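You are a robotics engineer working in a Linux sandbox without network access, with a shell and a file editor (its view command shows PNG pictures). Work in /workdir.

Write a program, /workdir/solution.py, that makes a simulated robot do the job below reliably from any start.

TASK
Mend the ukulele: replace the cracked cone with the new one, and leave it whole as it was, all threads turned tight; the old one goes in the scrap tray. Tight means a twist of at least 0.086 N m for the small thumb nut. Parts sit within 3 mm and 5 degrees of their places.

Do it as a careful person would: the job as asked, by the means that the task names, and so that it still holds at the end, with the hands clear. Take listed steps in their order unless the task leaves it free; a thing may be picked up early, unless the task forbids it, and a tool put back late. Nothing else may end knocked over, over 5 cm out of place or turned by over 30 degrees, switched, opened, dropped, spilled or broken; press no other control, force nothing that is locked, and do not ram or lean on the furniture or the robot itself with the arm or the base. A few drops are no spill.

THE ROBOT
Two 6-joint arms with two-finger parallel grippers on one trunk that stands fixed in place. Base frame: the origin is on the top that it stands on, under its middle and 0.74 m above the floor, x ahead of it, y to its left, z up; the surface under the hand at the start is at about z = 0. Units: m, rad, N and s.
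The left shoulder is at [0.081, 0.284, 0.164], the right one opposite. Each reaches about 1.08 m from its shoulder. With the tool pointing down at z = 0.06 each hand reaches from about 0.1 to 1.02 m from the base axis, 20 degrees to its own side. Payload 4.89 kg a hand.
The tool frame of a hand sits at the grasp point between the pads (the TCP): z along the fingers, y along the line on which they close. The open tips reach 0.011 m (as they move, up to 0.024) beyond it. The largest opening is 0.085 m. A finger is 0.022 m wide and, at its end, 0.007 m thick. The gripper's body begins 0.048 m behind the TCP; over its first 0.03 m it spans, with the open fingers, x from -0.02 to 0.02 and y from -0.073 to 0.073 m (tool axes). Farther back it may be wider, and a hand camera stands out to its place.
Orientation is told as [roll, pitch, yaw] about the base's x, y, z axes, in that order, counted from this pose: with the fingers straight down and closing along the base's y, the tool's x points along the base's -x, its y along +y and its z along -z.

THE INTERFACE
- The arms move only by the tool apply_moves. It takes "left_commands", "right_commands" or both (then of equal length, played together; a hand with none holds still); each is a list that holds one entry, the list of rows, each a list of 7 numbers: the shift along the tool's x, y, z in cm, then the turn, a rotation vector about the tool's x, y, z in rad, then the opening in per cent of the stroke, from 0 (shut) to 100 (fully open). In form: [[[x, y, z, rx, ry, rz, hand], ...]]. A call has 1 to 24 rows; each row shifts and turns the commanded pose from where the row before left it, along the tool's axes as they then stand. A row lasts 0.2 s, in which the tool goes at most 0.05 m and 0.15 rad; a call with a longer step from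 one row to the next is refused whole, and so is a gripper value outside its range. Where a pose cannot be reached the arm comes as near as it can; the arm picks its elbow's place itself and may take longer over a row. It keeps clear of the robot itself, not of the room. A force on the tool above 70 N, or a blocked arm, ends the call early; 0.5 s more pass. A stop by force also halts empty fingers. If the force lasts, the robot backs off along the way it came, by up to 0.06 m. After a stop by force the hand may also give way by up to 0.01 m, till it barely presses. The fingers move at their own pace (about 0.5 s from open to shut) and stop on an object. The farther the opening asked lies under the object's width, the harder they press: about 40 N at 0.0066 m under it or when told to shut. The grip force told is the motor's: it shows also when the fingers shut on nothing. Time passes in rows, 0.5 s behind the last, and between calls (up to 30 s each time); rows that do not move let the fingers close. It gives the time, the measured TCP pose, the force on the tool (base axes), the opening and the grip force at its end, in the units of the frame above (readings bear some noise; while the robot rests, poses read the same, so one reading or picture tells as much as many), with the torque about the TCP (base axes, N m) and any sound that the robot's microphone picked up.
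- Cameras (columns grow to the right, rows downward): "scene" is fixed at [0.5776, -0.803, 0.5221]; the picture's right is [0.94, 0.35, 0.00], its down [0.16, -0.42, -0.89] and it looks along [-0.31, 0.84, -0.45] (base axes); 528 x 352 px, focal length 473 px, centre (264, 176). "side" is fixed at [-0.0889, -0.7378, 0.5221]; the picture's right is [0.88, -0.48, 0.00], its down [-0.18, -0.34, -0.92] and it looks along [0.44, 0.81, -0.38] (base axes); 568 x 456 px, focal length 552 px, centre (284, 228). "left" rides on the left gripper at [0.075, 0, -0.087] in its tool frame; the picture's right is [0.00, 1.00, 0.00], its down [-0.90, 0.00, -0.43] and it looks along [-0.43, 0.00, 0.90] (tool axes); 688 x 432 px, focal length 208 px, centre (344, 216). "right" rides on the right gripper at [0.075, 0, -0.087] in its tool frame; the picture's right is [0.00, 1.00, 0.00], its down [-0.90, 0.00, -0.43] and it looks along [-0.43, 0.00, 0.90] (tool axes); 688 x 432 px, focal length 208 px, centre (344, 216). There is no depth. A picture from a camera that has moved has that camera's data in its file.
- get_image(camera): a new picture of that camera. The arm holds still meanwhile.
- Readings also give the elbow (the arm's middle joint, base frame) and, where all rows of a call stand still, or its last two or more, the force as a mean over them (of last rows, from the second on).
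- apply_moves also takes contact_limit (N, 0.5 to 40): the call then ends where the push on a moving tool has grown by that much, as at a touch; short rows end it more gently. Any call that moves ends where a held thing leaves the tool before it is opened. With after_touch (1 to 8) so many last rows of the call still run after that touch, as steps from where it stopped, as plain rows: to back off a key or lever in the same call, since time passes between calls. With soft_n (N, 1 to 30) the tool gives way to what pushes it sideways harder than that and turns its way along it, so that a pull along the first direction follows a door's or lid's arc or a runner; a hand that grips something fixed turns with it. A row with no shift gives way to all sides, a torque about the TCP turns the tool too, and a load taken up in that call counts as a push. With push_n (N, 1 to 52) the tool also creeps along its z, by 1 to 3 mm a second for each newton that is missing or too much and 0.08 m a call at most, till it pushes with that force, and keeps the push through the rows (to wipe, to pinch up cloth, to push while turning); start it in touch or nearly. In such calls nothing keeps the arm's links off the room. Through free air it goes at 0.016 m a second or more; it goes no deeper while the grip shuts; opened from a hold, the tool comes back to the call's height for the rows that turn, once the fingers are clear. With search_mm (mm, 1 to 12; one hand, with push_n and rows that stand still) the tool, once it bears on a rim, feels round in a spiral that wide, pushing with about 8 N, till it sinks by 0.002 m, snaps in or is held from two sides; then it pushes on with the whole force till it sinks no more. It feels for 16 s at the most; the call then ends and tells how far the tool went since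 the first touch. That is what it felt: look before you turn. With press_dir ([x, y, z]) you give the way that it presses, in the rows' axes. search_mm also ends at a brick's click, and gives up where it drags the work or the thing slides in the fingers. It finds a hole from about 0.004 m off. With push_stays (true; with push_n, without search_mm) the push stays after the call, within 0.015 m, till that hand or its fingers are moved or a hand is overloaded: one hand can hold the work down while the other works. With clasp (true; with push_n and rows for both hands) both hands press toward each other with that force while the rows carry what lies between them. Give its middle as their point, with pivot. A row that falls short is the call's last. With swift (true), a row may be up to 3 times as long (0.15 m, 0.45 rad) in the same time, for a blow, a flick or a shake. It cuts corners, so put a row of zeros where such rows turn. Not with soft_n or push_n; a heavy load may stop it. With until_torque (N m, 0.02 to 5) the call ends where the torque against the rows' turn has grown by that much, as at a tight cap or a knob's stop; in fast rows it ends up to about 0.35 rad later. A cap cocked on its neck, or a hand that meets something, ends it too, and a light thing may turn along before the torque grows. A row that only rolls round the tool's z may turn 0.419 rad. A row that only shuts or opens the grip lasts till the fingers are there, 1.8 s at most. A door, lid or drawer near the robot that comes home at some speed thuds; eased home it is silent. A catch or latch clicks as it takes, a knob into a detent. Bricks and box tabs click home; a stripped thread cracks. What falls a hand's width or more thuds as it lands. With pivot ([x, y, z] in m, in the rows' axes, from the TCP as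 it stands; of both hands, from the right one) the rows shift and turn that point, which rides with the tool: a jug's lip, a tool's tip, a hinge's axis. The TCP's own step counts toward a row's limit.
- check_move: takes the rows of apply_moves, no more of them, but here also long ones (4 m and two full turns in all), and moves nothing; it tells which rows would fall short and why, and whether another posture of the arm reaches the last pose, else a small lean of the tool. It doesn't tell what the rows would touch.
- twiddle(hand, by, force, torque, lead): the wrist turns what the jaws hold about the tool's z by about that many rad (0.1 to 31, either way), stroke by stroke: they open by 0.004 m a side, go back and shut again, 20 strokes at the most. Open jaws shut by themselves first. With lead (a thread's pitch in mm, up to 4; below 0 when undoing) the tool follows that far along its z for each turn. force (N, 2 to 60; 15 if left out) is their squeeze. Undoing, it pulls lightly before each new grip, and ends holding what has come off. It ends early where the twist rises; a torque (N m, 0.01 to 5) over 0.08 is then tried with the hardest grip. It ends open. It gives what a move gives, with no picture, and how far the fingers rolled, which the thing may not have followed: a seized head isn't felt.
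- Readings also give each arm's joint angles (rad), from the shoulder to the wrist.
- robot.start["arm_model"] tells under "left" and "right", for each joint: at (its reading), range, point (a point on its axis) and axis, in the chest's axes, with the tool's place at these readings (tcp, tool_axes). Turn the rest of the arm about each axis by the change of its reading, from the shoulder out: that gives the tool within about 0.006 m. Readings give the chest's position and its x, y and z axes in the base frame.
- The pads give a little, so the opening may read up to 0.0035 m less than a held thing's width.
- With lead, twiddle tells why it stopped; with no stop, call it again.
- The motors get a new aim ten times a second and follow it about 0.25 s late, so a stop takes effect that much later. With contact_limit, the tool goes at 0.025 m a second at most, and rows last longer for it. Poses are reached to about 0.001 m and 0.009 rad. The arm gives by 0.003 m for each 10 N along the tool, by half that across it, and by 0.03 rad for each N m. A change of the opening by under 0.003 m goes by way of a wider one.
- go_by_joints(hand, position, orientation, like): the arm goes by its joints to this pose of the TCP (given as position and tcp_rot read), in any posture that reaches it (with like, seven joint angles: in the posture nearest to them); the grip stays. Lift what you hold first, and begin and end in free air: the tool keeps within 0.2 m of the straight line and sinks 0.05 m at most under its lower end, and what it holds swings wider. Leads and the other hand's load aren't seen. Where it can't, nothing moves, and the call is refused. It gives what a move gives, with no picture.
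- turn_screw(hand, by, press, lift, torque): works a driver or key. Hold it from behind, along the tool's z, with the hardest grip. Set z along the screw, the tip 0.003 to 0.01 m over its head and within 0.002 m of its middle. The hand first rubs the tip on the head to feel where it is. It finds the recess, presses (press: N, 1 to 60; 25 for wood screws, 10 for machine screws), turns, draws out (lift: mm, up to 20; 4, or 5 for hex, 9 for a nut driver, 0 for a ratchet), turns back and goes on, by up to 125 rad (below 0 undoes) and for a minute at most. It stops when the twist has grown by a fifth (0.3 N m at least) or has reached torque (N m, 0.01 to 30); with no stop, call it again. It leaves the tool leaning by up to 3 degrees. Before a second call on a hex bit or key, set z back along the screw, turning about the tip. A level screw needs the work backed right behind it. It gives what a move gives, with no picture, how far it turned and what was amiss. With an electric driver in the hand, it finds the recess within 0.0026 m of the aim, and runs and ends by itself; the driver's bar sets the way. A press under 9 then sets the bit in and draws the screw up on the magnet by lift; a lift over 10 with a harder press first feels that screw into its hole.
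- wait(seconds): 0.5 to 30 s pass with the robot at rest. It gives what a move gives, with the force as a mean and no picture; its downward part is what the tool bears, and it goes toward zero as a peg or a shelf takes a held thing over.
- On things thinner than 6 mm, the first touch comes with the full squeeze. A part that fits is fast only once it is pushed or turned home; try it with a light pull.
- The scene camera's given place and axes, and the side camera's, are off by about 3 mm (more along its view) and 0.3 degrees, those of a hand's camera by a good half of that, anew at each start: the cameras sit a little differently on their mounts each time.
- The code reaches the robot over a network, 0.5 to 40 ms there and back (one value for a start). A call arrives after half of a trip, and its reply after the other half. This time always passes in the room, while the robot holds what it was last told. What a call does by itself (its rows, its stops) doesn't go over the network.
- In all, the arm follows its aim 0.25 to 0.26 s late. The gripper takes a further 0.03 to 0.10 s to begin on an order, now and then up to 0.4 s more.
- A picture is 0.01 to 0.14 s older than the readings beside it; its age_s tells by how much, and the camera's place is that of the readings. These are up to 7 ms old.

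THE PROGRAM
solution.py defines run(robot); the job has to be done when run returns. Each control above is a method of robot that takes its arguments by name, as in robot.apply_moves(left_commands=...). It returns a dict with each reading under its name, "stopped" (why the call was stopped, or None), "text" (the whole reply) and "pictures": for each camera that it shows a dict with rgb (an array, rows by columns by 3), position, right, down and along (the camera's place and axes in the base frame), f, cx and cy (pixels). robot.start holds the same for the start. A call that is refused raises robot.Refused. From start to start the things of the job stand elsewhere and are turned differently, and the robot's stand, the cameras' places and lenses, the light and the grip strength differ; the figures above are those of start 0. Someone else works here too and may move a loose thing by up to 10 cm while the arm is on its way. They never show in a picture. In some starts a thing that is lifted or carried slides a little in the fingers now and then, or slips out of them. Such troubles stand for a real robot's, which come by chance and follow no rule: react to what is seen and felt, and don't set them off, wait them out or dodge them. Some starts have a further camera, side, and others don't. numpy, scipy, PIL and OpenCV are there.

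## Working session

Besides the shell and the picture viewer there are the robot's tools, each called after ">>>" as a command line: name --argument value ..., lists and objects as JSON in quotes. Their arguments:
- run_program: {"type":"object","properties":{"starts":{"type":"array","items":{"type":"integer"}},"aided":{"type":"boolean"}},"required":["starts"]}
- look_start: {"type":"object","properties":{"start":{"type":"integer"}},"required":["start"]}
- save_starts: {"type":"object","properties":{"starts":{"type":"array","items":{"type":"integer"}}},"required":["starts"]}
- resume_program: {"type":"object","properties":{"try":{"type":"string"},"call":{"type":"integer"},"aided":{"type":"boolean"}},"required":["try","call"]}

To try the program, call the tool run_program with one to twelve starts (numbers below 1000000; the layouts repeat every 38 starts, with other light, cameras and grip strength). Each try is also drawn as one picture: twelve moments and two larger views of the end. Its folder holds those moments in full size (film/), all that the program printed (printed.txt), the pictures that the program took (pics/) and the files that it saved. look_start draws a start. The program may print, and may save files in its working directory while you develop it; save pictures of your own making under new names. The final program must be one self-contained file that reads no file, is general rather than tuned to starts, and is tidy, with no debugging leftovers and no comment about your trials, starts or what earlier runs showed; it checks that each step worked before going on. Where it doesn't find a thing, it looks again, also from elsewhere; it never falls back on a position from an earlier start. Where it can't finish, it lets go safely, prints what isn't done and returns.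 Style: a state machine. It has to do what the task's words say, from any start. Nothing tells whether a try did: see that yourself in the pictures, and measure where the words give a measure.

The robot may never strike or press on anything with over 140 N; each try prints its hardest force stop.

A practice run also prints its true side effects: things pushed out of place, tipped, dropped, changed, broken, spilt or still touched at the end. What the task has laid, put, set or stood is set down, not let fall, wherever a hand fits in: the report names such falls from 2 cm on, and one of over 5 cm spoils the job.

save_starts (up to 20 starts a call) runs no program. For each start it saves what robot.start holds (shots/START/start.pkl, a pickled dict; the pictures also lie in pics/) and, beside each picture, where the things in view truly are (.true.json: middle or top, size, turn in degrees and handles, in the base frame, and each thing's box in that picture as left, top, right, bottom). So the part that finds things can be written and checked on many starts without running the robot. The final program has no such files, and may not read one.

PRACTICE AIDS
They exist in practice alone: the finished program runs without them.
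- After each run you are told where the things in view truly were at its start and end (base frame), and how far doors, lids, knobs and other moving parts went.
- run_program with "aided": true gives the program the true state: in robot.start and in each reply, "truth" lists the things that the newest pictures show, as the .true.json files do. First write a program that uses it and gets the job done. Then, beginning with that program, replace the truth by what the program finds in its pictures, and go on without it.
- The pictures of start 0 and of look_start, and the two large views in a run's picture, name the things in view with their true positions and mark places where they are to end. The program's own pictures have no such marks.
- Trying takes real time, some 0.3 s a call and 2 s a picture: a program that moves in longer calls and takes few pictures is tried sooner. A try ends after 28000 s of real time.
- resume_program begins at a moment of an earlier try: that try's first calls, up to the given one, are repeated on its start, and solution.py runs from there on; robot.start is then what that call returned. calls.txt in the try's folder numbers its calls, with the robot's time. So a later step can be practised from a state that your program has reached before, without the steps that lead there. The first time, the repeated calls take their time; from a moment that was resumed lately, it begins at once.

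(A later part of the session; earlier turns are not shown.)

```bash
cd /workdir; wc -l dev/src/*.py; cat dev/mk.sh; cat dev/hook.py; cat dev/src/a_geom.py dev/src/d_arm.py
```

```text
   87 dev/src/a_geom.py
  372 dev/src/b_vision.py
  150 dev/src/c_shapes.py
  207 dev/src/d_arm.py
  126 dev/src/e_parts.py
  335 dev/src/f_bench.py
  223 dev/src/g_hands.py
  207 dev/src/h_job.py
 1707 total
#!/bin/bash
cd /workdir; cat dev/src/[a-h]_*.py "$@" > solution.py; python -c "import ast;ast.parse(open('/workdir/solution.py').read())" && python -c "exec(open('/workdir/solution.py').read())" && wc -l solution.py

# ======================= practice hook (not part of the final program)
import pickle as _pk, traceback as _tb, functools as _ft, time as _tm
_S={'n':0,'clock':0,'depth':0,'truth':None,'calls':0,'job':None}
def _log(*a):
    with open('log.txt','a') as f: print(f"[{_S['clock']:.0f} c{_S['calls']}]"+' '*_S['depth'],*a,file=f)
def _f(x):
    if isinstance(x,np.ndarray) and x.shape==(4,4): return '<%.1f %.1f %.1f|%.0f %.1f %.1f>'%(*(x[:3,3]*1000),*np.degrees(angles_of(x)))
    if isinstance(x,Part): return x.name
    if isinstance(x,Arm): return x.side
    if isinstance(x,(View,dict)) or callable(x): return '.'
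    if isinstance(x,(tuple,list)): return '('+' '.join(_f(y) for y in x[:5])+')'
    if isinstance(x,(float,np.floating)): return '%.4f'%x
    if isinstance(x,np.ndarray): return str((x*1000).round().tolist())[:40]
    return str(x)[:60]
def _tr(name,near):
    name='small thumb nut' if name.endswith('nut') else name
    c=[t for t in (_S['truth'] or []) if t['name'].endswith(name) and 'centre' in t]
    if not c or near is None: return ''
    t=min(c,key=lambda t:np.linalg.norm(np.array(t['centre'][:2])-near[:2,3]))
    return 'TRUE(%d %d f%d y%d t%d)'%(round(t['centre'][0]*1000),round(t['centre'][1]*1000),round(t['foot_top_z'][0]*1000),(t['yaw']+270)%360-180,t['tilt'])
def _wrap(cls,name,after=None,both=False):
    fn=getattr(cls,name)
    @_ft.wraps(fn)
    def w(self,*a,**k):
        if after is None or both: _log('>',name,*map(_f,a))
        _S['depth']+=1
        try: r=fn(self,*a,**k)
        except Trouble as e:
            if not hasattr(e,'seen'): e.seen=1;_log('!! TROUBLE',name,e)
            raise
        finally: _S['depth']-=1
        if after is not None: _log(name,*map(_f,a),'->',_f(r),after(self,*a))
        return r
    setattr(cls,name,w)
_read=Arm.read
def _read2(self,reply):
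    _S['clock']=reply['clock'];_S['truth']=reply.get('truth',_S['truth']);self.reply=reply;r=_read(self,reply);j=_S['job']
    if j is not None:
        _S['calls']+=1
        st=reply['stopped']
        if st and 'as much as was asked' not in st: _log('STOP',st[:160])
        if j.load is not None and _S['truth']: _log('   ~',_f(self.pose@j.load.held),_tr(j.load.name,self.pose),'gap%.1f'%(self.gap*1000))
    return r
Arm.read=_read2
def _look(self):
    if self.hurried: self._stand()
    rep=self.robot.get_image(camera=self.side);p=dict(rep['pictures'][self.side]);_S['truth']=rep.get('truth');_S['n']+=1;_S['calls']+=1;j=_S['job']
    p.update(hand=self.pose,mount=self.mount,gap=self.gap,truth=_S['truth'],side=self.side,body=j.body,tray=j.tray,load=j.load and (j.load.name,j.load.held),poses={q.name:q.pose for q in j.parts})
    _pk.dump(p,open(f"p{_S['n']:03d}.pkl",'wb'));_log('pic',_S['n'],_f(self.pose))
    return View(p,self.pose,self.mount,self.gap)
Arm.look=_look
_names={id(v):k for k,v in list(globals().items()) if isinstance(v,Shape)}
_fn=Shape.find_near
def _fn2(self,views,pose,*a,**k):
    r=_fn(self,views,pose,*a,**k);n=_names.get(id(self),'?')
    _log('  see',n,_f(r[0]),'s%.2f'%r[1],_tr({'NUT':'nut','TAILPIECE':'tailpiece','PLATE':'cover plate','BISCUIT':'biscuit bridge','CONE':'cone','BRIGHT_CONE':'new cone','TRAY':'scrap tray'}.get(n,'?'),r[0]));return r
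Shape.find_near=_fn2
_st=lambda a,*_:_f(a.pose)+' F'+str(a.reply[a.side+'_wrist_force'])+' gap%.1f'%(a.gap*1000)
for _n in ('settle','feel_to','wriggle','shut','twiddle'): _wrap(Arm,_n,_st)
for _n in ('lower','free_place','take','choose_grip'): _wrap(Job,_n,lambda j,*_:(_f(j.load.held) if j.load else ''))
_wrap(Job,'resolve',lambda j,p,v,near:_tr(p.name,frame(*near)))
_wrap(Job,'find',lambda j,p:_f(p.pose)+_tr(p.name,p.pose),True)
_wrap(Job,'calibrate',lambda j:_f(j.body));_wrap(Job,'map_table',lambda j:_f(j.left.wall))
_wrap(Job,'seat',lambda j:'',True)
for _n in ('pick','search','carry','let_go','set_down','stand_up','recover','straddle','undo','square','finish','withdraw'): _wrap(Job,_n)
_way=Job.way_to
def _way2(self,t):
    w=_way(self,t)
    if self.load: _log('way',*['(%.0f %.0f %.0f)'%tuple((x[:3]-place_of(self.body))*1000+[0,0,1000*apply(self.load.held,self.load.bulk)[:,2].min()]) for x in w[[0,8,16,23,31,39]]])
    return w
Job.way_to=_way2
def _state(name):
    fn=getattr(Job,name)
    def w(self):
        _log('=====',name,self.tries)
        try: return fn(self)
        except Exception as e:
            if not hasattr(e,'seen'): _log('!! TROUBLE',name,repr(e))
            raise
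    setattr(Job,name,w)
for _n in ('survey','unscrew','strip','scrap','rebuild','screw','check'): _state(_n)
def _go(j): j.run()
def run(robot):
    try:
        j=Job(robot);_S['job']=j;_go(j)
    except Exception:
        _log(_tb.format_exc());print(_tb.format_exc()[-600:])
"""Mend the resonator ukulele: take it apart, scrap the cracked cone, fit the new one, rebuild it.

The job runs as a state machine (see Job). Everything is found with the hand cameras by fitting
the outlines of the known shapes to the pictures. A hand's frame has its origin at the TCP and its
z pointing from the fingers to the wrist; a thing's frame has its origin under its middle and z up.
"""
import copy
import enum
import math

import cv2
import numpy as np
from scipy.ndimage import minimum_filter1d
from scipy.optimize import least_squares
from scipy.spatial.transform import Rotation

PI = math.pi
MM = 0.001
TOOL_AXES = np.array([-1.0, 1.0, -1.0])     # hand axes to tool axes, and back
LEVEL = np.array([MM, MM, 0, 0.01, 0, 0])   # the ways in which a thing that stands level can be off


# ---------------------------------------------------------------- frames

def frames(values):
    """The 4 x 4 poses for rows of x, y, z, yaw, pitch and roll."""
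    poses = np.tile(np.eye(4), (len(values), 1, 1))
    poses[:, :3, :3] = Rotation.from_euler("xyz", values[:, :2:-1]).as_matrix()
    poses[:, :3, 3] = values[:, :3]
    return poses


def frame(x=0.0, y=0.0, z=0.0, yaw=0.0, pitch=0.0, roll=0.0):
    return frames(np.array([[x, y, z, yaw, pitch, roll]]))[0]


def frame_mm(x=0.0, y=0.0, z=0.0, yaw=0.0):
    return frame(x * MM, y * MM, z * MM, yaw)


def place_of(pose):
    return pose[..., :3, 3]


def angles_of(pose):
    """Yaw, pitch and roll."""
    return Rotation.from_matrix(pose[:3, :3]).as_euler("xyz")[::-1]


def angle_of(pose):
    return Rotation.from_matrix(pose[:3, :3]).magnitude()


def tilt_of(pose):
    return np.arccos(np.clip(pose[..., 2, 2], -1.0, 1.0))


def raised(pose, height):
    return frame(z=height) @ pose


def apply(pose, points):
    return points @ pose[:3, :3].T + pose[:3, 3]


def apply_each(poses, points):
    return points @ poses[:, :3, :3].transpose(0, 2, 1) + poses[:, None, :3, 3]


def wrap(angle, period=2 * PI):
    return (angle + period / 2) % period - period / 2


def unit(vectors):
    return vectors / (np.linalg.norm(vectors, axis=-1, keepdims=True) + 1e-12)


def apart(first, second):
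    """The level distance between two poses."""
    return float(np.linalg.norm(place_of(first)[:2] - place_of(second)[:2]))


def thinned(points, count):
    return points[::max(1, len(points) // count)]


inverse = np.linalg.inv


# ---------------------------------------------------------------- the arms

HIGH = 0.40     # a height of the hand that clears everything on the table


class Trouble(Exception):
    """A step did not work out; it may be tried again."""


class Arm:
    """One arm with its gripper and its hand camera."""

    STROKE = 0.085
    UPPER, FORE, ASIDE, AHEAD, TOOL = 0.425, 0.392, 0.134, 0.1, 0.242   # the links, from the shoulder to the TCP
    NEAREST = 0.255     # how close to its own foot the hand can work
    REST_ROUTES = {     # bearing from the arm's foot, distance from it, height and yaw of the hand
        "left": [(-0.7, 0.34, 0.62, -0.3), (-1.2, 0.29, 0.66, -0.8), (-1.7, 0.28, 0.66, -1.2)],
        "right": [(-0.2, 0.36, 0.60, 0.0), (-0.85, 0.28, 0.66, -1.3)],
    }

    def __init__(self, robot, side):
        self.robot, self.side = robot, side
        self.read(robot.start)
        self.opening = self.STROKE
        self.sign = 1 if side == "left" else -1
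        self.mid_yaw = -0.9 * self.sign                     # the middle of the wrist's range
        self.easy_yaw = 0.0 if side == "left" else PI / 2   # the yaw at which it likes to work
        self.resting = False
        self.calibrated = False
        self.hurried = False        # whether the last move was fast enough to leave a sway
        self.wall = np.inf          # the y up to which the room is free
        *self.foot, self.shoulder_height = np.add(robot.start["chest position"], robot.start["arm_model"][side]["point"][0])
        picture = robot.start["pictures"][side]
        camera = np.eye(4)
        camera[:3] = np.stack([picture[key] for key in ("right", "down", "along", "position")], axis=1)
        self.mount = inverse(self.pose) @ camera

    def read(self, reply):
        roll, pitch, yaw = reply[self.side + "_tcp_rot"]
        joints = reply[self.side + "_joint angles"]
        wound = (joints[6] - joints[0]) * self.sign
        self.values = np.array([*reply[self.side + "_position"], wound + wrap(yaw - wound), pitch, roll])
        self.pose = frame(*self.values)
        self.gap = reply[self.side + "_finger_gap"]
        return reply

    def look(self):
        if self.hurried:
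            self._stand()
        picture = self.robot.get_image(camera=self.side)["pictures"][self.side]
        return View(picture, self.pose, self.mount, self.gap)

    def values_of(self, pose):
        """A pose's x, y, z, yaw, pitch and roll, with the wrist wound the way that has room."""
        yaw, pitch, roll = angles_of(pose)
        about = self.values[3] if abs(wrap(yaw - self.values[3])) < 0.4 else self.mid_yaw
        return np.array([*place_of(pose), about + wrap(yaw - about), pitch, roll])

    def _poses(self, way, step, turn=0.14):
        """Evenly spaced poses from where the hand is through the given values."""
        way = np.vstack([self.values, way])
        legs = np.diff(way, axis=0)
        lengths = np.maximum(np.linalg.norm(legs[:, :3], axis=1) / step, abs(legs[:, 3:]).sum(1) / turn)
        run = np.cumsum([0.0, *(lengths + 1e-9)])
        marks = np.linspace(0, run[-1], math.ceil(run[-1]) + 1)
        return frames(np.stack([np.interp(marks, run, column) for column in way.T], axis=1))

    def _commands(self, poses):
        changes = inverse(poses[:-1]) @ poses[1:]
        turns = Rotation.from_matrix(changes[:, :3, :3]).as_rotvec()
        rows = np.column_stack([place_of(changes) * TOOL_AXES * 100, turns * TOOL_AXES,
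                                np.full(len(changes), self.opening / self.STROKE * 100)])
        return {self.side + "_commands": [rows.tolist()]}

    def _play(self, poses, **options):
        """Goes from pose to pose. Tells whether a touch that was asked for ended the move."""
        last = inverse(poses[-2]) @ poses[-1]
        self.hurried = np.linalg.norm(place_of(last)) > 6 * MM or angle_of(last) > 0.03
        for first in range(0, len(poses) - 1, 24):
            lot = poses[first:first + 25]
            stopped = self.read(self.robot.apply_moves(**self._commands(lot), **options))["stopped"]
            if stopped and "left the tool" in stopped:
                raise Trouble("the part left the fingers")
            if stopped and "blocked" in stopped:
                self._retrace(lot)
                raise Trouble(f"the {self.side} arm has met something")
            if stopped and not options:
                raise Trouble(f"the {self.side} arm was stopped on its way")
            if stopped:
                return True
            distance, angle = self.misses(lot[-1])
            if distance > 0.012 or angle > 0.08:
                raise Trouble(f"the {self.side} arm cannot get there")
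        return False

    def _retrace(self, poses):
        """Goes a little way back from what has blocked the arm, and keeps farther from the wall."""
        back = self.values_of(poses[0]) - self.values
        share = 0.03 / max(np.linalg.norm(back[:3]), 0.03)
        self.read(self.robot.apply_moves(**self._commands(self._poses([self.values + share * back], 0.01))))
        self.wall -= 0.015

    def _stand(self, count=1, **options):
        return self._play(np.array([self.pose] * (count + 1)), **options)

    def misses(self, target):
        """The distance and the angle by which the hand is off a pose."""
        change = inverse(target) @ self.pose
        return np.linalg.norm(place_of(change)), angle_of(change)

    def room(self, hands):
        """For poses of the hand: by how much the arm stays within its reach and off the wall."""
        wrists = place_of(hands) + self.TOOL * hands[..., :3, 2] - [*self.foot, self.shoulder_height]
        far = np.maximum(np.linalg.norm(wrists[..., :2], axis=-1), self.ASIDE)
        bearing = np.arctan2(wrists[..., 1], wrists[..., 0]) + self.sign * np.arcsin(self.ASIDE / far)
        out, up = np.sqrt(far ** 2 - self.ASIDE ** 2) - self.AHEAD, wrists[..., 2]
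        span = np.hypot(out, up)
        bend = np.arccos(np.clip((self.UPPER ** 2 + span ** 2 - self.FORE ** 2) / (2 * self.UPPER * span), -1, 1))
        elbow = self.UPPER * np.cos(np.arctan2(up, out) + bend)
        leftmost = self.foot[1] + np.maximum(out * np.sin(bearing), elbow * np.sin(bearing))
        return np.min([far - self.NEAREST, self.UPPER + self.FORE - 0.005 - span, self.wall - 0.065 - leftmost], axis=0)

    def room_over(self, places):
        """The least room that the arm has while it works on things at these places on the table."""
        hands = np.tile(np.eye(4), places.shape[:-1] + (3, 1, 1))
        hands[..., :2, 3], hands[..., 2, 3] = places[..., None, :2], (0.04, 0.1, 0.16)
        return self.room(hands).min(axis=-1)

    def reaches(self, target):
        """Whether the arm can get to a pose by way of a point over it."""
        if self.room(target) < -0.012:
            return False
        poses = self._poses([self.values_of(raised(target, 0.03)), self.values_of(target)], 0.1, 0.45)
        return not any("fall short" in key for key in self.robot.check_move(**self._commands(poses)))

    def follow(self, way, step, **options):
        """Goes through the given values, where nothing should be in the way."""
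        if self._play(self._poses(way, step), **options):
            raise Trouble(f"something is in the way of the {self.side} hand")

    def move(self, target, step=0.04, **options):
        self.follow([self.values_of(target)], step, **options)

    def settle(self, target, within=0.35 * MM):
        """Works off the small error that friction leaves after a move."""
        for _ in range(10):
            distance, angle = self.misses(target)
            if apart(self.pose, target) < within and distance < 3 * within and angle < 20 * within:
                break
            share = 1.0 if distance > 2 * MM else 0.7
            self._play(self._poses([self.values + share * (self.values_of(target) - self.values)], 0.02))

    def feel_to(self, target, force=3.0, step=MM):
        """Goes slowly toward a pose. Tells whether it touched something."""
        return self._play(self._poses([self.values_of(target)], step), contact_limit=force)

    def back_off(self, distance):
        self.move(self.pose @ frame(z=distance), 0.01)

    def wriggle(self, width_mm):
        """Presses a held part lightly and feels round for the hole or stud under it."""
        self._stand(2, push_n=5, search_mm=width_mm)

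    def open_to(self, width):
        width = min(width, self.STROKE)
        if width != self.opening:
            self.opening = width
            self._stand()

    def shut(self):
        self.opening = 0.0
        self._stand(2)

    def twiddle(self, turn, force, torque):
        """Turns a nut between open fingers, tightening if turn is above 0. Gives why it stopped and how far it went."""
        reply = self.read(self.robot.twiddle(hand=self.side, by=turn, force=force, torque=torque,
                                             lead=math.copysign(0.05, turn)))
        stopped = reply["stopped"] or ""
        self.opening = 0.0 if "come off" in stopped else self.gap
        return stopped, abs(reply.get("fingers rolled", 0.0))

    def rise_to(self, height, step=0.04):
        if self.pose[2, 3] < height - 2 * MM:
            self.move(raised(self.pose, height - self.pose[2, 3]), step)

    def _rest_route(self):
        return [frame(*(self.foot + far * np.array([math.cos(bearing), math.sin(bearing)])), height, yaw)
                for bearing, far, height, yaw in self.REST_ROUTES[self.side]]

    def rest(self):
        """Folds the arm up, out of the other one's way."""
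        if not self.resting:
            self.rise_to(HIGH)
            for pose in self._rest_route():
                self.move(pose)
            self.resting = True

    def wake(self, pose):
        """Brings the hand from its rest, or from the start, to a high pose."""
        if self.resting:
            for pose in self._rest_route()[-2::-1]:
                self.move(pose)
            self.resting = False
        self.rise_to(HIGH)
        self.move(pose)
```

```bash
cd /workdir; cat dev/src/e_parts.py dev/src/f_bench.py
```

```text
# ---------------------------------------------------------------- the parts

TIGHTENING_TORQUE = 0.2     # N m; well over what counts as tight
LOOSENING_TORQUE = 0.6
LEANS = (-0.68, 0.9)        # how far the hand may lean: with its camera down, and with it up
ELBOW_ROOM = 12 * MM        # by which the fingers open wider than what they take


class Part:
    """A piece of the ukulele and what is known of it. Lengths are given in mm."""

    def __init__(self, name, shape, bulk, seat, grasp, width, headroom,
                 period=None, shelf=None, search=0, pinches=()):
        self.name, self.shape = name, shape
        self.bulk = np.random.default_rng(0).permutation(bulk) * MM
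        self.seat = frame_mm(*seat)                 # its place in the ukulele's frame
        self.shelf = shelf and frame_mm(*shelf)     # where it waits on the ukulele's top, if it is small
        self.grasp = frame_mm(*grasp)               # the hand's pose in its own frame
        self.width = width * MM                     # between the pads
        self.headroom = headroom * MM               # the lift that frees it from its seat
        self.period = period                        # the turn after which it is the same; None if round
        self.search = search                        # how far to feel round for its seat
        self.pinches = pinches                      # other holds: width, way of closing, points between the pads
        self.entry = self.seat                      # where it comes to bear when it is put in
        self.pose = None                            # where it was last
        self.held = None                            # its pose in the hand's frame
        self.astray = False                         # whether it may have fallen or tipped since
        self.done = False                           # whether the present stage is through with it

    @property
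    def small(self):
        return self.shelf is not None

    def freedom(self, spread_mm):
        return LEVEL * spread_mm * [1, 1, 1, self.period is not None, 1, 1]

    def stands_at(self, place, within, turn=PI):
        """Whether it was last seen upright at this place, and turned the same way."""
        off = wrap(angles_of(self.pose)[0] - angles_of(place)[0], self.period) if self.period else 0.0
        return (apart(self.pose, place) < within and abs(self.pose[2, 3] - place[2, 3]) < 2.5 * MM
                and tilt_of(self.pose) < 0.05 and abs(off) <= turn)

    def true_grips(self, pose, yaw):
        """The hand's poses from which it can be put straight into the ukulele."""
        if self.period is None:
            turns = yaw - angles_of(pose)[0] + np.arange(24) * PI / 12
        else:
            turns = (0.0, PI)
        return np.array([pose @ self.grasp @ frame(yaw=turn) for turn in turns])

    def pinch_grips(self, pinch, chance):
        """Random poses of the hand that squeeze it across, however it lies, and how well each covers it."""
        width, closing, contacts = pinch[0] * MM, pinch[1], pinch[2] * MM
        count, reach = 12000, finger_reach(width)
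        up = unit(np.column_stack([chance.uniform(-1.3, 1.3, (count, 2)), np.ones(count)])) @ self.pose[:3, :3]
        across = unit(np.cross([0, 0, 1], up)) if closing is None else np.tile(closing, (count, 1))
        across = across * chance.choice([-1, 1], (count, 1))
        up = unit(up - (up * across).sum(1, keepdims=True) * across)
        along = np.cross(across, up)
        grips = np.tile(np.eye(4), (count, 1, 1))
        grips[:, :3, :3] = np.stack([along, across, up], axis=2)
        grips[:, :3, 3] = (chance.choice(contacts, count) + along * chance.uniform(-9, 9, (count, 1)) * MM
                           + up * (reach - chance.uniform(1, 9, (count, 1)) * MM))
        touch = apply_each(inverse(grips), contacts)
        covered = ((abs(touch[..., 0]) < 9.5 * MM) & (touch[..., 2] > MM - reach)).sum(1)
        x, y, z = np.moveaxis(apply_each(inverse(grips), self.bulk[:250]), 2, 0)
        fouled = ((abs(x) < 12 * MM) & (abs(y) > width / 2 + MM) & (z > -reach)).any(1)
        keep = (covered >= 4) & ~fouled & (tilt_of(self.pose @ grips) < LEANS[1])
        return grips[keep], covered[keep]

    def righting(self, helds):
        """For ways of holding it: the hand's pitch that stands it up best, and the tilt that is left.

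        Where it would only fall back, the hand stays straight.
        """
        x, z = helds[..., 0, 2], helds[..., 2, 2]
        pitches = np.clip(-np.arctan2(x, z), *LEANS)
        left = np.arccos(np.clip(z * np.cos(pitches) - x * np.sin(pitches), -1, 1))
        return np.where(left < 1.4, pitches, 0.0), np.minimum(left, 1.4)


class Nut(Part):
    """A thumb nut. The heights of its grips are those of the TCP over its foot."""

    THREAD = 38.0   # the turn in rad from the start of its thread to its seat

    def __init__(self, name, seat, shelf, carrying, turning):
        bulk = lathed((3.5, 0), (6, 0), (6, 6), (9, 6), (9, 15), (3.5, 15))
        super().__init__(name, NUT, bulk, seat, (0, 0, carrying), 18, headroom=6, shelf=shelf, search=2.5,
                         pinches=[(18, None, spaced((0, 0, 6.5), (0, 0, 14.5))), (15, [0, 0, 1], ring(3, 7.5, count=8))])
        self.entry = raised(self.seat, 4 * MM)
        self.turning = frame_mm(z=turning)
        self.threaded = True
        self.turned = self.THREAD
        self.tight = False

    def turning_place(self, body):
        """Where the TCP is to be for turning it, as far down its thread as it is now."""
        return place_of(body @ self.seat @ self.turning) + [0, 0, 3 * MM * max(1 - self.turned / self.THREAD, 0)]


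def ukulele_parts():
    nuts = [Nut("near nut", (-66, -52, 2), (-60, -108), 27.3, 27.3),
            Nut("tail nut", (0, 84, 5), (-36, -108), 32.0, 34.2),
            Nut("far nut", (66, -52, 2), (-12, -108), 27.3, 27.3)]
    tailpiece = Part(
        "tailpiece", TAILPIECE, np.vstack([slab((-17, 17), (-25, 25), (0, 3)), slab((-17, 17), (-25, -18), (3, 11.4))]),
        (0, 84, 2), (0, -15, 23.3, -PI / 2), 34, headroom=14, period=2 * PI, shelf=(59, -149), search=3,
        pinches=[(34, [1, 0, 0], np.vstack([spaced((0, -24, 1.5), (0, 24, 1.5)), spaced((0, -21, 3), (0, -21, 11))])),
                 (50, [0, 1, 0], spaced((-16, 0, 1.5), (16, 0, 1.5))),
                 (3, [0, 0, 1], slab((-14, 14), (-6, 22), (1.5, 1.5), 3.5))])
    strap = [slab(xs, (-8, 8), zs) for xs, zs in (((-50, 50), (27, 27)), ((-50, -50), (2, 27)), ((50, 50), (2, 27)))]
    plate = Part("cover plate", PLATE, np.vstack([lathed((24, 2), (92, 2), (92, 0), (88, 0)), *strap]),
                 (0, 0, 0), (0, 0, 42.3), 16, headroom=17, period=2 * PI, search=3)
    biscuit = Part(
        "biscuit bridge", BISCUIT,
        np.vstack([lathed((0, 0), (10, 0), (10, 6), (20, 6), (20, 13.5), (0, 13.5)), slab((-18, 18), (-2, 2), (14, 22))]),
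        (0, 0, -7), (0, 0, 39.2), 4, headroom=9, period=PI, shelf=(24, -104), search=3,
        pinches=[(40, None, spaced((0, 0, 6.5), (0, 0, 13))), (4, [0, 1, 0], spaced((-17, 0, 19), (17, 0, 19))),
                 (7.5, [0, 0, 1], ring(17, 9.75, count=72))])
    cone = lathed((74, 0), (74, 2), (20, 21), (20, 27), (10.5, 27), (10.5, 21), (0, 21))
    old_cone, new_cone = (Part(name, CONE, cone, (0, 0, -28), (0, 0, 43.6), 40, headroom=31)
                          for name in ("cracked cone", "new cone"))
    return nuts, tailpiece, plate, biscuit, old_cone, new_cone


# ---------------------------------------------------------------- finding things

class Bench:
    """Moves the hands about over the table and finds the things on it."""

    HOME = frame(0.35, 0.0, HIGH)               # high over the middle of the work space
    GRID = grid_round((0.35, 0.35), 0.5, 5 * MM)    # the table on the left of the ukulele
    VANTAGES = [(0.38, 0.02), (0.36, 0.30), (0.52, 0.30), (0.34, -0.16)]

    def __init__(self, robot):
        self.left, self.right = Arm(robot, "left"), Arm(robot, "right")
        self.arm = None             # the arm at work
        self.load = None            # the part in its hand
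        self.body = None            # the ukulele's pose
        self.tray = None
        self.bare = None            # where the table is bare, on the grid
        self.shunned = np.zeros(self.GRID.shape[:2])    # how often a part could not be laid there
        self.margin = 8 * MM        # by which a load clears what it passes over
        self.chance = np.random.default_rng(0)
        self.nuts, self.tailpiece, self.plate, self.biscuit, self.old_cone, self.new_cone = ukulele_parts()
        self.parts = [*self.nuts, self.tailpiece, self.plate, self.biscuit, self.old_cone, self.new_cone]

    # ---- moving about

    def use(self, arm):
        if self.arm is not arm:
            self.come_up()
            arm.rise_to(HIGH)
            (self.right if arm is self.left else self.left).rest()
            arm.wake(self.HOME)
            self.arm = arm
        if not arm.calibrated:
            self.calibrate()

    def use_arm_for(self, *poses):
        """The left arm does the work, except where only the right one has room."""
        left, right = (arm.room_over(place_of(np.array(poses))).min() for arm in (self.left, self.right))
        self.use(self.left if left > -5 * MM or left > right else self.right)

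    def come_up(self):
        """Takes the hand that is at work, if any, high over the table."""
        if self.body is not None and self.arm.pose[2, 3] < 0.3:
            self.go_to(self.HOME)

    def relief(self, without=None):
        relief = bare_relief(self.body, self.tray)
        for part in self.parts:
            if part.pose is not None and part is not without and part is not self.load:
                relief.add(apply(part.pose, part.bulk))
        return relief

    def way_to(self, target):
        """Values for the hand that lead over everything to a point over the target.

        An empty hand takes the shortest way, a load the one on which it is lowest over flat ground.
        """
        arm, part, relief = self.arm, self.load, self.relief()
        bulk = apply(part.held, part.bulk) if part else np.zeros((0, 3))
        hand = hand_bulk(arm.gap)
        margin = self.margin if part else 20 * MM
        roof = Relief(np.maximum(relief.grown(0.7 * margin).heights, 37 * MM))
        start, end = arm.values, arm.values_of(target)
        share = np.linspace(0, 1, 40)[:, None]
        aside = np.array([start[1] - end[1], end[0] - start[0], 0, 0, 0, 0]) * share * (1 - share)
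        bends = sorted(np.linspace(-2, 2, 9), key=abs)
        ways = [start + share * (end - start) + aside * (first + share * (second - first))
                for first in bends for second in bends]

        def lifted(way, points):
            room = roof.clearance(frames(way), points)
            heights = way[:, 2] + np.maximum(margin - minimum_filter1d(room, 3), 0)
            heights = np.minimum(np.maximum.accumulate(heights), np.maximum.accumulate(heights[::-1])[::-1])
            return np.column_stack([way[:, :2], heights, way[:, 3:]])

        floor = relief.grown(-20 * MM)
        coarse = np.vstack([thinned(hand, 200), bulk[:300]])
        foot = -bulk[:, 2].min() if part else 0.0

        def cost(way):
            way = lifted(way, coarse)
            cramped = 100 * np.maximum(-arm.room(frames(way)) - 5 * MM, 0).max()
            if part:
                fall = way[1:, 2] - foot - floor.under(way[1:]) + 5 * MM
                return cramped + np.linalg.norm(np.diff(way[:, :2], axis=0), axis=1) @ fall ** 2
            return cramped + np.linalg.norm(np.diff(np.vstack([start, way, end])[:, :3], axis=0), axis=1).sum()

        return lifted(min(ways, key=cost), np.vstack([hand, bulk]))

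    def go_to(self, target):
        """Takes the empty hand to a pose from above."""
        arm = self.arm
        if apart(arm.pose, target) > 12 * MM or arm.misses(target)[1] > 0.2:
            way = self.way_to(target)
            arm.rise_to(way[0, 2], 0.02)
            arm.follow(way, 0.025)
        arm.move(target, 5 * MM, contact_limit=6)

    def overviews(self):
        """Pictures from where the left hand's camera looks straight down on much of the table."""
        for x, y in self.VANTAGES:
            self.come_up()
            self.left.open_to(Arm.STROKE)
            self.left.move(frame(x, y, 0.35, 0.0, 0.44))
            yield self.left.look()

    def views_round(self, place, height):
        """Pictures of a place from four sides, with the hand at least this high over it."""
        self.use_arm_for(frame(*place))
        arm, views = self.arm, []
        arm.open_to(Arm.STROKE)
        roof = self.relief().grown(10 * MM)
        for turn in (-0.75, -0.25, 0.25, 0.75):
            hand = frame(*place[:2], max(place[2] + height, TOP_HEIGHT + 0.05), arm.mid_yaw + turn * PI)
            hand = raised(hand, max(0.0, 15 * MM - roof.clearance(hand[None], hand_bulk(Arm.STROKE))[0]))
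            if arm.reaches(hand):
                self.go_to(hand)
                views.append(arm.look())
        return views

    # ---- the ukulele, the tray and the table

    def find_body(self):
        for view in self.overviews():
            for guess in BODY.spots(view, place_of(view.hand), 0.35, TOP_HEIGHT, np.arange(48) * PI / 24, 2):
                pose, score = BODY.find_near([view], guess, LEVEL * 9)
                if score > 0.45:
                    return pose
        raise Trouble("the ukulele was not found")

    def calibrate(self):
        arm, views = self.arm, []
        body = self.find_body() if self.body is None else self.body
        arm.open_to(Arm.STROKE)
        for x, y, z, yaw, pitch in ((20, 0, 100, 0, 0.5), (10, 80, 67, 0, 0), (10, -110, 67, 0, 0),
                                    (0, -120, 67, -PI / 2, 0), (0, -50, 107, PI / 2, 0.35), (0, 40, 67, PI / 2, 0)):
            arm.move(frame(*place_of(body @ frame_mm(x, y, z)), yaw, pitch))
            views.append(arm.look())
        mount, body, score = calibrate(views, BODY, BODY.find_near(views[:1], body, LEVEL * 9)[0], arm.mount)
        if score < 0.45:
            raise Trouble("the hand camera could not be calibrated")
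        arm.mount, arm.calibrated = mount, True
        self.note_body(body)

    def note_body(self, body):
        """Notes where the ukulele lies. The parts on it move with it."""
        for part in self.parts:
            if self.body is None and part is not self.new_cone:
                part.pose = body @ part.seat
            elif part.pose is not None and self.on_body(part.pose):
                part.pose = body @ inverse(self.body) @ part.pose
        self.body = body

    def on_body(self, pose):
        x, y, _ = place_of(inverse(self.body) @ pose) / MM
        return cv2.pointPolygonTest(body_outline()[:, :2].astype(np.float32), (x, y), False) > 0

    def past_load(self, view):
        return view.without(apply(view.hand @ self.load.held, self.load.shape.points)) if self.load else view

    def follow_body(self, view):
        """The ukulele lies loose in its cradle, so it is measured anew before each step."""
        view = self.past_load(view)
        for spread in (4, 12):
            pose, score = BODY.find_near([view], self.body, LEVEL * spread * [1, 1, 1, 0.5, 1, 1])
            if score > 0.45:
                return self.note_body(pose)
        if self.load:
            raise Trouble("the ukulele is not where it was")
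        self.use(self.left)
        self.note_body(self.find_body())
        raise Trouble("the ukulele has been moved")

    def find_tray(self, views):
        for view in views:
            for guess in TRAY.spots(view, place_of(view.hand), 0.45, 0.0, np.arange(12) * PI / 24, 2):
                pose, score = TRAY.find_near([view], guess, LEVEL * 8)
                if score > 0.45:
                    return pose
        raise Trouble("the scrap tray was not found")

    def spot_new_cone(self):
        """Where the new cone lies flat on the table, or None."""
        self.use(self.left)
        taken = [part.pose for part in (self.plate, self.old_cone)]
        for view in self.overviews():
            fits = [BRIGHT_CONE.find_near([view], guess, self.new_cone.freedom(8))
                    for guess in BRIGHT_CONE.spots(view, place_of(view.hand), 0.45, 0.0, [0.0], 5)
                    if guess[1, 3] > self.body[1, 3] and all(apart(guess, other) > 0.1 for other in taken)]
            pose, score = max(fits, key=lambda fit: fit[1], default=(None, 0.0))
            if score > 0.55:
                return pose
        return None

    def clear_of_foot(self, part, pose):
        """The nearest pose at which a part can be lifted past the left arm's shoulder."""
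        away = place_of(pose)[:2] - self.left.foot
        return frame(*unit(away) * max(0.0, part.shape.size + 0.125 - np.linalg.norm(away))) @ pose

    def map_table(self):
        """Notes where the table is bare, and where it ends on the left: a wall may stand there."""
        self.use(self.left)
        bare = np.any([view.flatten("wood", self.GRID, 0.0) * view.flatten("seen", self.GRID, 0.0) > 0.5
                       for view in self.overviews()], axis=0)
        wide = bare.sum(axis=0) > 15
        if not wide.any():
            raise Trouble("the table was not seen")
        self.bare = cv2.morphologyEx(bare.astype(np.uint8), cv2.MORPH_CLOSE, np.ones((3, 3)))
        self.left.wall = min(self.left.wall, self.GRID[0, wide, 1].max())

    def free_place(self, part):
        """A bare place on the table, on the left of the ukulele, at which a hand can lay a part."""
        grid, cone = self.GRID, self.new_cone
        clear = cv2.distanceTransform(self.bare, cv2.DIST_L2, 5) * 5 * MM
        for pose in (cone.pose, self.clear_of_foot(cone, cone.pose)):
            clear = np.minimum(clear, np.linalg.norm(grid - place_of(pose)[:2], axis=2) - cone.shape.size)
        clear = np.minimum(clear, np.linalg.norm(grid - self.left.foot, axis=2) - 0.125) - part.shape.size
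        arms = [self.arm] if self.load else [self.left, self.right]
        room = np.array([arm.room_over(grid) for arm in arms])
        handy = np.where(room > 0, 0.1 * np.minimum(room, 0.05) - 0.012 * np.arange(len(arms))[:, None, None], -1).max(0)
        merit = np.minimum(clear, 0.03) + handy - 0.04 * np.linalg.norm(grid - place_of(self.body)[:2], axis=2)
        merit = np.where((clear > 0) & (grid[..., 1] > self.body[1, 3] + 0.15), merit - 0.05 * self.shunned, -1)
        if merit.max() < -0.5:
            raise Trouble("there is no free place on the table")
        place = grid[np.unravel_index(merit.argmax(), merit.shape)]
        self.shunned += np.linalg.norm(grid - place, axis=2) < 0.04
        return frame(*place, 0.0, angles_of(self.body)[0])

    # ---- the parts

    def room_for(self, relief, hands, width):
        """By how much the hand clears the relief at these poses, from open till shut on this width."""
        sunk = finger_reach(width) - finger_reach(width + ELBOW_ROOM)
        return relief.clearance(hands, hand_bulk(width + ELBOW_ROOM) - [0, 0, sunk])

    def true_grips(self, part, pose):
        """A part's true grips that have room, the handiest first."""
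        arm = self.arm
        hands = part.true_grips(pose, arm.easy_yaw)
        room = self.room_for(self.relief(part), hands, part.width)
        yaws = np.array([angles_of(hand)[0] for hand in hands])
        merit = np.minimum(room / MM, 0.0) - 0.5 * abs(wrap(yaws - arm.easy_yaw)) - 0.1 * abs(wrap(yaws - arm.mid_yaw))
        return [hands[at] for at in np.argsort(-merit) if room[at] > -2.5 * MM and tilt_of(hands[at]) < LEANS[1]]

    def inspect(self, part, least=0.6):
        """Looks at a part's place from close above. Gives its pose if it stands there."""
        self.use_arm_for(part.pose)
        hands = self.true_grips(part, part.pose) or [frame(*place_of(part.pose @ part.grasp), self.arm.easy_yaw)]
        self.arm.open_to(part.width + 0.03)
        self.go_to(raised(hands[0], max(0.032, part.headroom + 0.02)))
        view = self.arm.look()
        if self.on_body(part.pose):
            self.follow_body(view)
        pose, score = part.shape.find_near([view], part.pose, part.freedom(9), counts=13)
        return pose if score > least else None

    def likely_poses(self, part, views, centre, half):
        """The poses within a square at which a part may lie, by the pictures and by what bears it."""
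        relief = self.relief(part)
        floor, roof = relief.grown(-3 * MM), relief.grown(3 * MM)
        bulk = np.vstack([part.bulk[:100], thinned(part.shape.points, 30)])
        count = int(np.clip(80 * (half / part.shape.size) ** 2, 4000, 40000))
        values = np.zeros((count, 6))
        values[:, :2] = centre[:2] + self.chance.uniform(-half, half, (count, 2))
        values[:, 4:] = self.chance.normal(0, 0.25, (count, 2))
        poses = frames(values) @ frame(yaw=angles_of(self.body)[0])
        if part.small:
            poses[:, :3, :3] = Rotation.from_quat(self.chance.normal(size=(count, 4))).as_matrix()
        poses = poses @ inverse(part.shape.centre)
        poses[:, 2, 3] -= floor.clearance(poses, bulk)

        twins = [place_of(other.pose @ other.shape.centre) for other in self.parts
                 if other.shape is part.shape and other is not part]

        def doubt(some):
            sunk, afloat = -floor.clearance(some, bulk), roof.clearance(some, bulk)
            taken = sum(np.linalg.norm(place_of(some @ part.shape.centre) - twin, axis=1) < 0.011 for twin in twins)
            return taken + 0.3 * ramp(sunk, 1.5 * MM, 5 * MM + 0.1 * part.shape.size) + 0.15 * ramp(afloat, MM, 5 * MM)

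        return part.shape.hunt(views, poses, doubt, part.small), doubt

    def resolve(self, part, views, near):
        """The pose of a part that lies about here, however it lies, and its score."""
        shape = FALLEN_NUT if part in self.nuts else part.shape
        poses, doubt = self.likely_poses(part, views, near, 0.6 * shape.size + 5 * MM)
        spread = [3 * MM] * 3 + [0.15 * (part.period is not None), 0.15, 0.15]
        fits = []
        for pose in shape.unlike(poses, 30 if part.small else 4, True):
            for again in (False, True):
                if again and part is self.plate:
                    pose = shape.scan(views, pose, [0, 0, 0, PI / 4, 0, 0], counts=91)
                pose, score = shape.fit(views, pose, spread, pose @ shape.centre)
            fits.append((pose, score - doubt(pose[None])[0]))
        pose, score = max(fits, key=lambda fit: fit[1], default=(None, 0.0))
        if pose is None or tilt_of(pose) > 2.5 * MM / shape.size + 0.03:
            return pose, score
        upright = frame(*place_of(pose @ shape.centre), angles_of(pose)[0]) @ inverse(shape.centre)
        levels = np.array([0.0, 4 * MM, TOP_HEIGHT, TOP_HEIGHT + 2 * MM, TOP_HEIGHT + part.seat[2, 3]])
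        rises = levels - upright[2, 3]
        rise = rises[abs(rises).argmin()]
        level, level_score = part.shape.fit(views, raised(upright, rise * (abs(rise) < 3.5 * MM)), part.freedom(3))
        return (level, level_score) if level_score > score - 0.1 else (pose, score)

    def search(self, part):
        """Looks round the place where a part was last, then all over the table."""
        for half in (0.16, 0.4):
            if half < 0.2:
                centre = place_of(part.pose)
                views = self.views_round(np.array([*centre[:2], TOP_HEIGHT]), 0.13)
            else:
                self.use(self.left)
                centre, views = place_of(self.body), list(self.overviews())
            if not views:
                continue
            for guess in part.shape.unlike(self.likely_poses(part, views, centre, half)[0], 3, False):
                last, part.pose = part.pose, guess
                near = place_of(guess @ part.shape.centre)
                close = self.views_round(near, 0.05 + 0.5 * part.shape.size)
                pose, score = self.resolve(part, close, near) if len(close) > 1 else (None, 0.0)
                if score > 0.45:
                    return pose
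                part.pose = last
        raise Trouble(f"the {part.name} was not found")

    def find(self, part):
        """Finds a part: standing where it was left, else wherever it has got to."""
        pose = None if part.astray or tilt_of(part.pose) > 0.01 else self.inspect(part)
        if pose is None and part is self.new_cone and not part.astray and not self.on_body(part.pose):
            moved = self.spot_new_cone()
            if moved is not None:
                part.pose = moved
                pose = self.inspect(part)
        part.pose = self.search(part) if pose is None else pose
        part.astray = False
```

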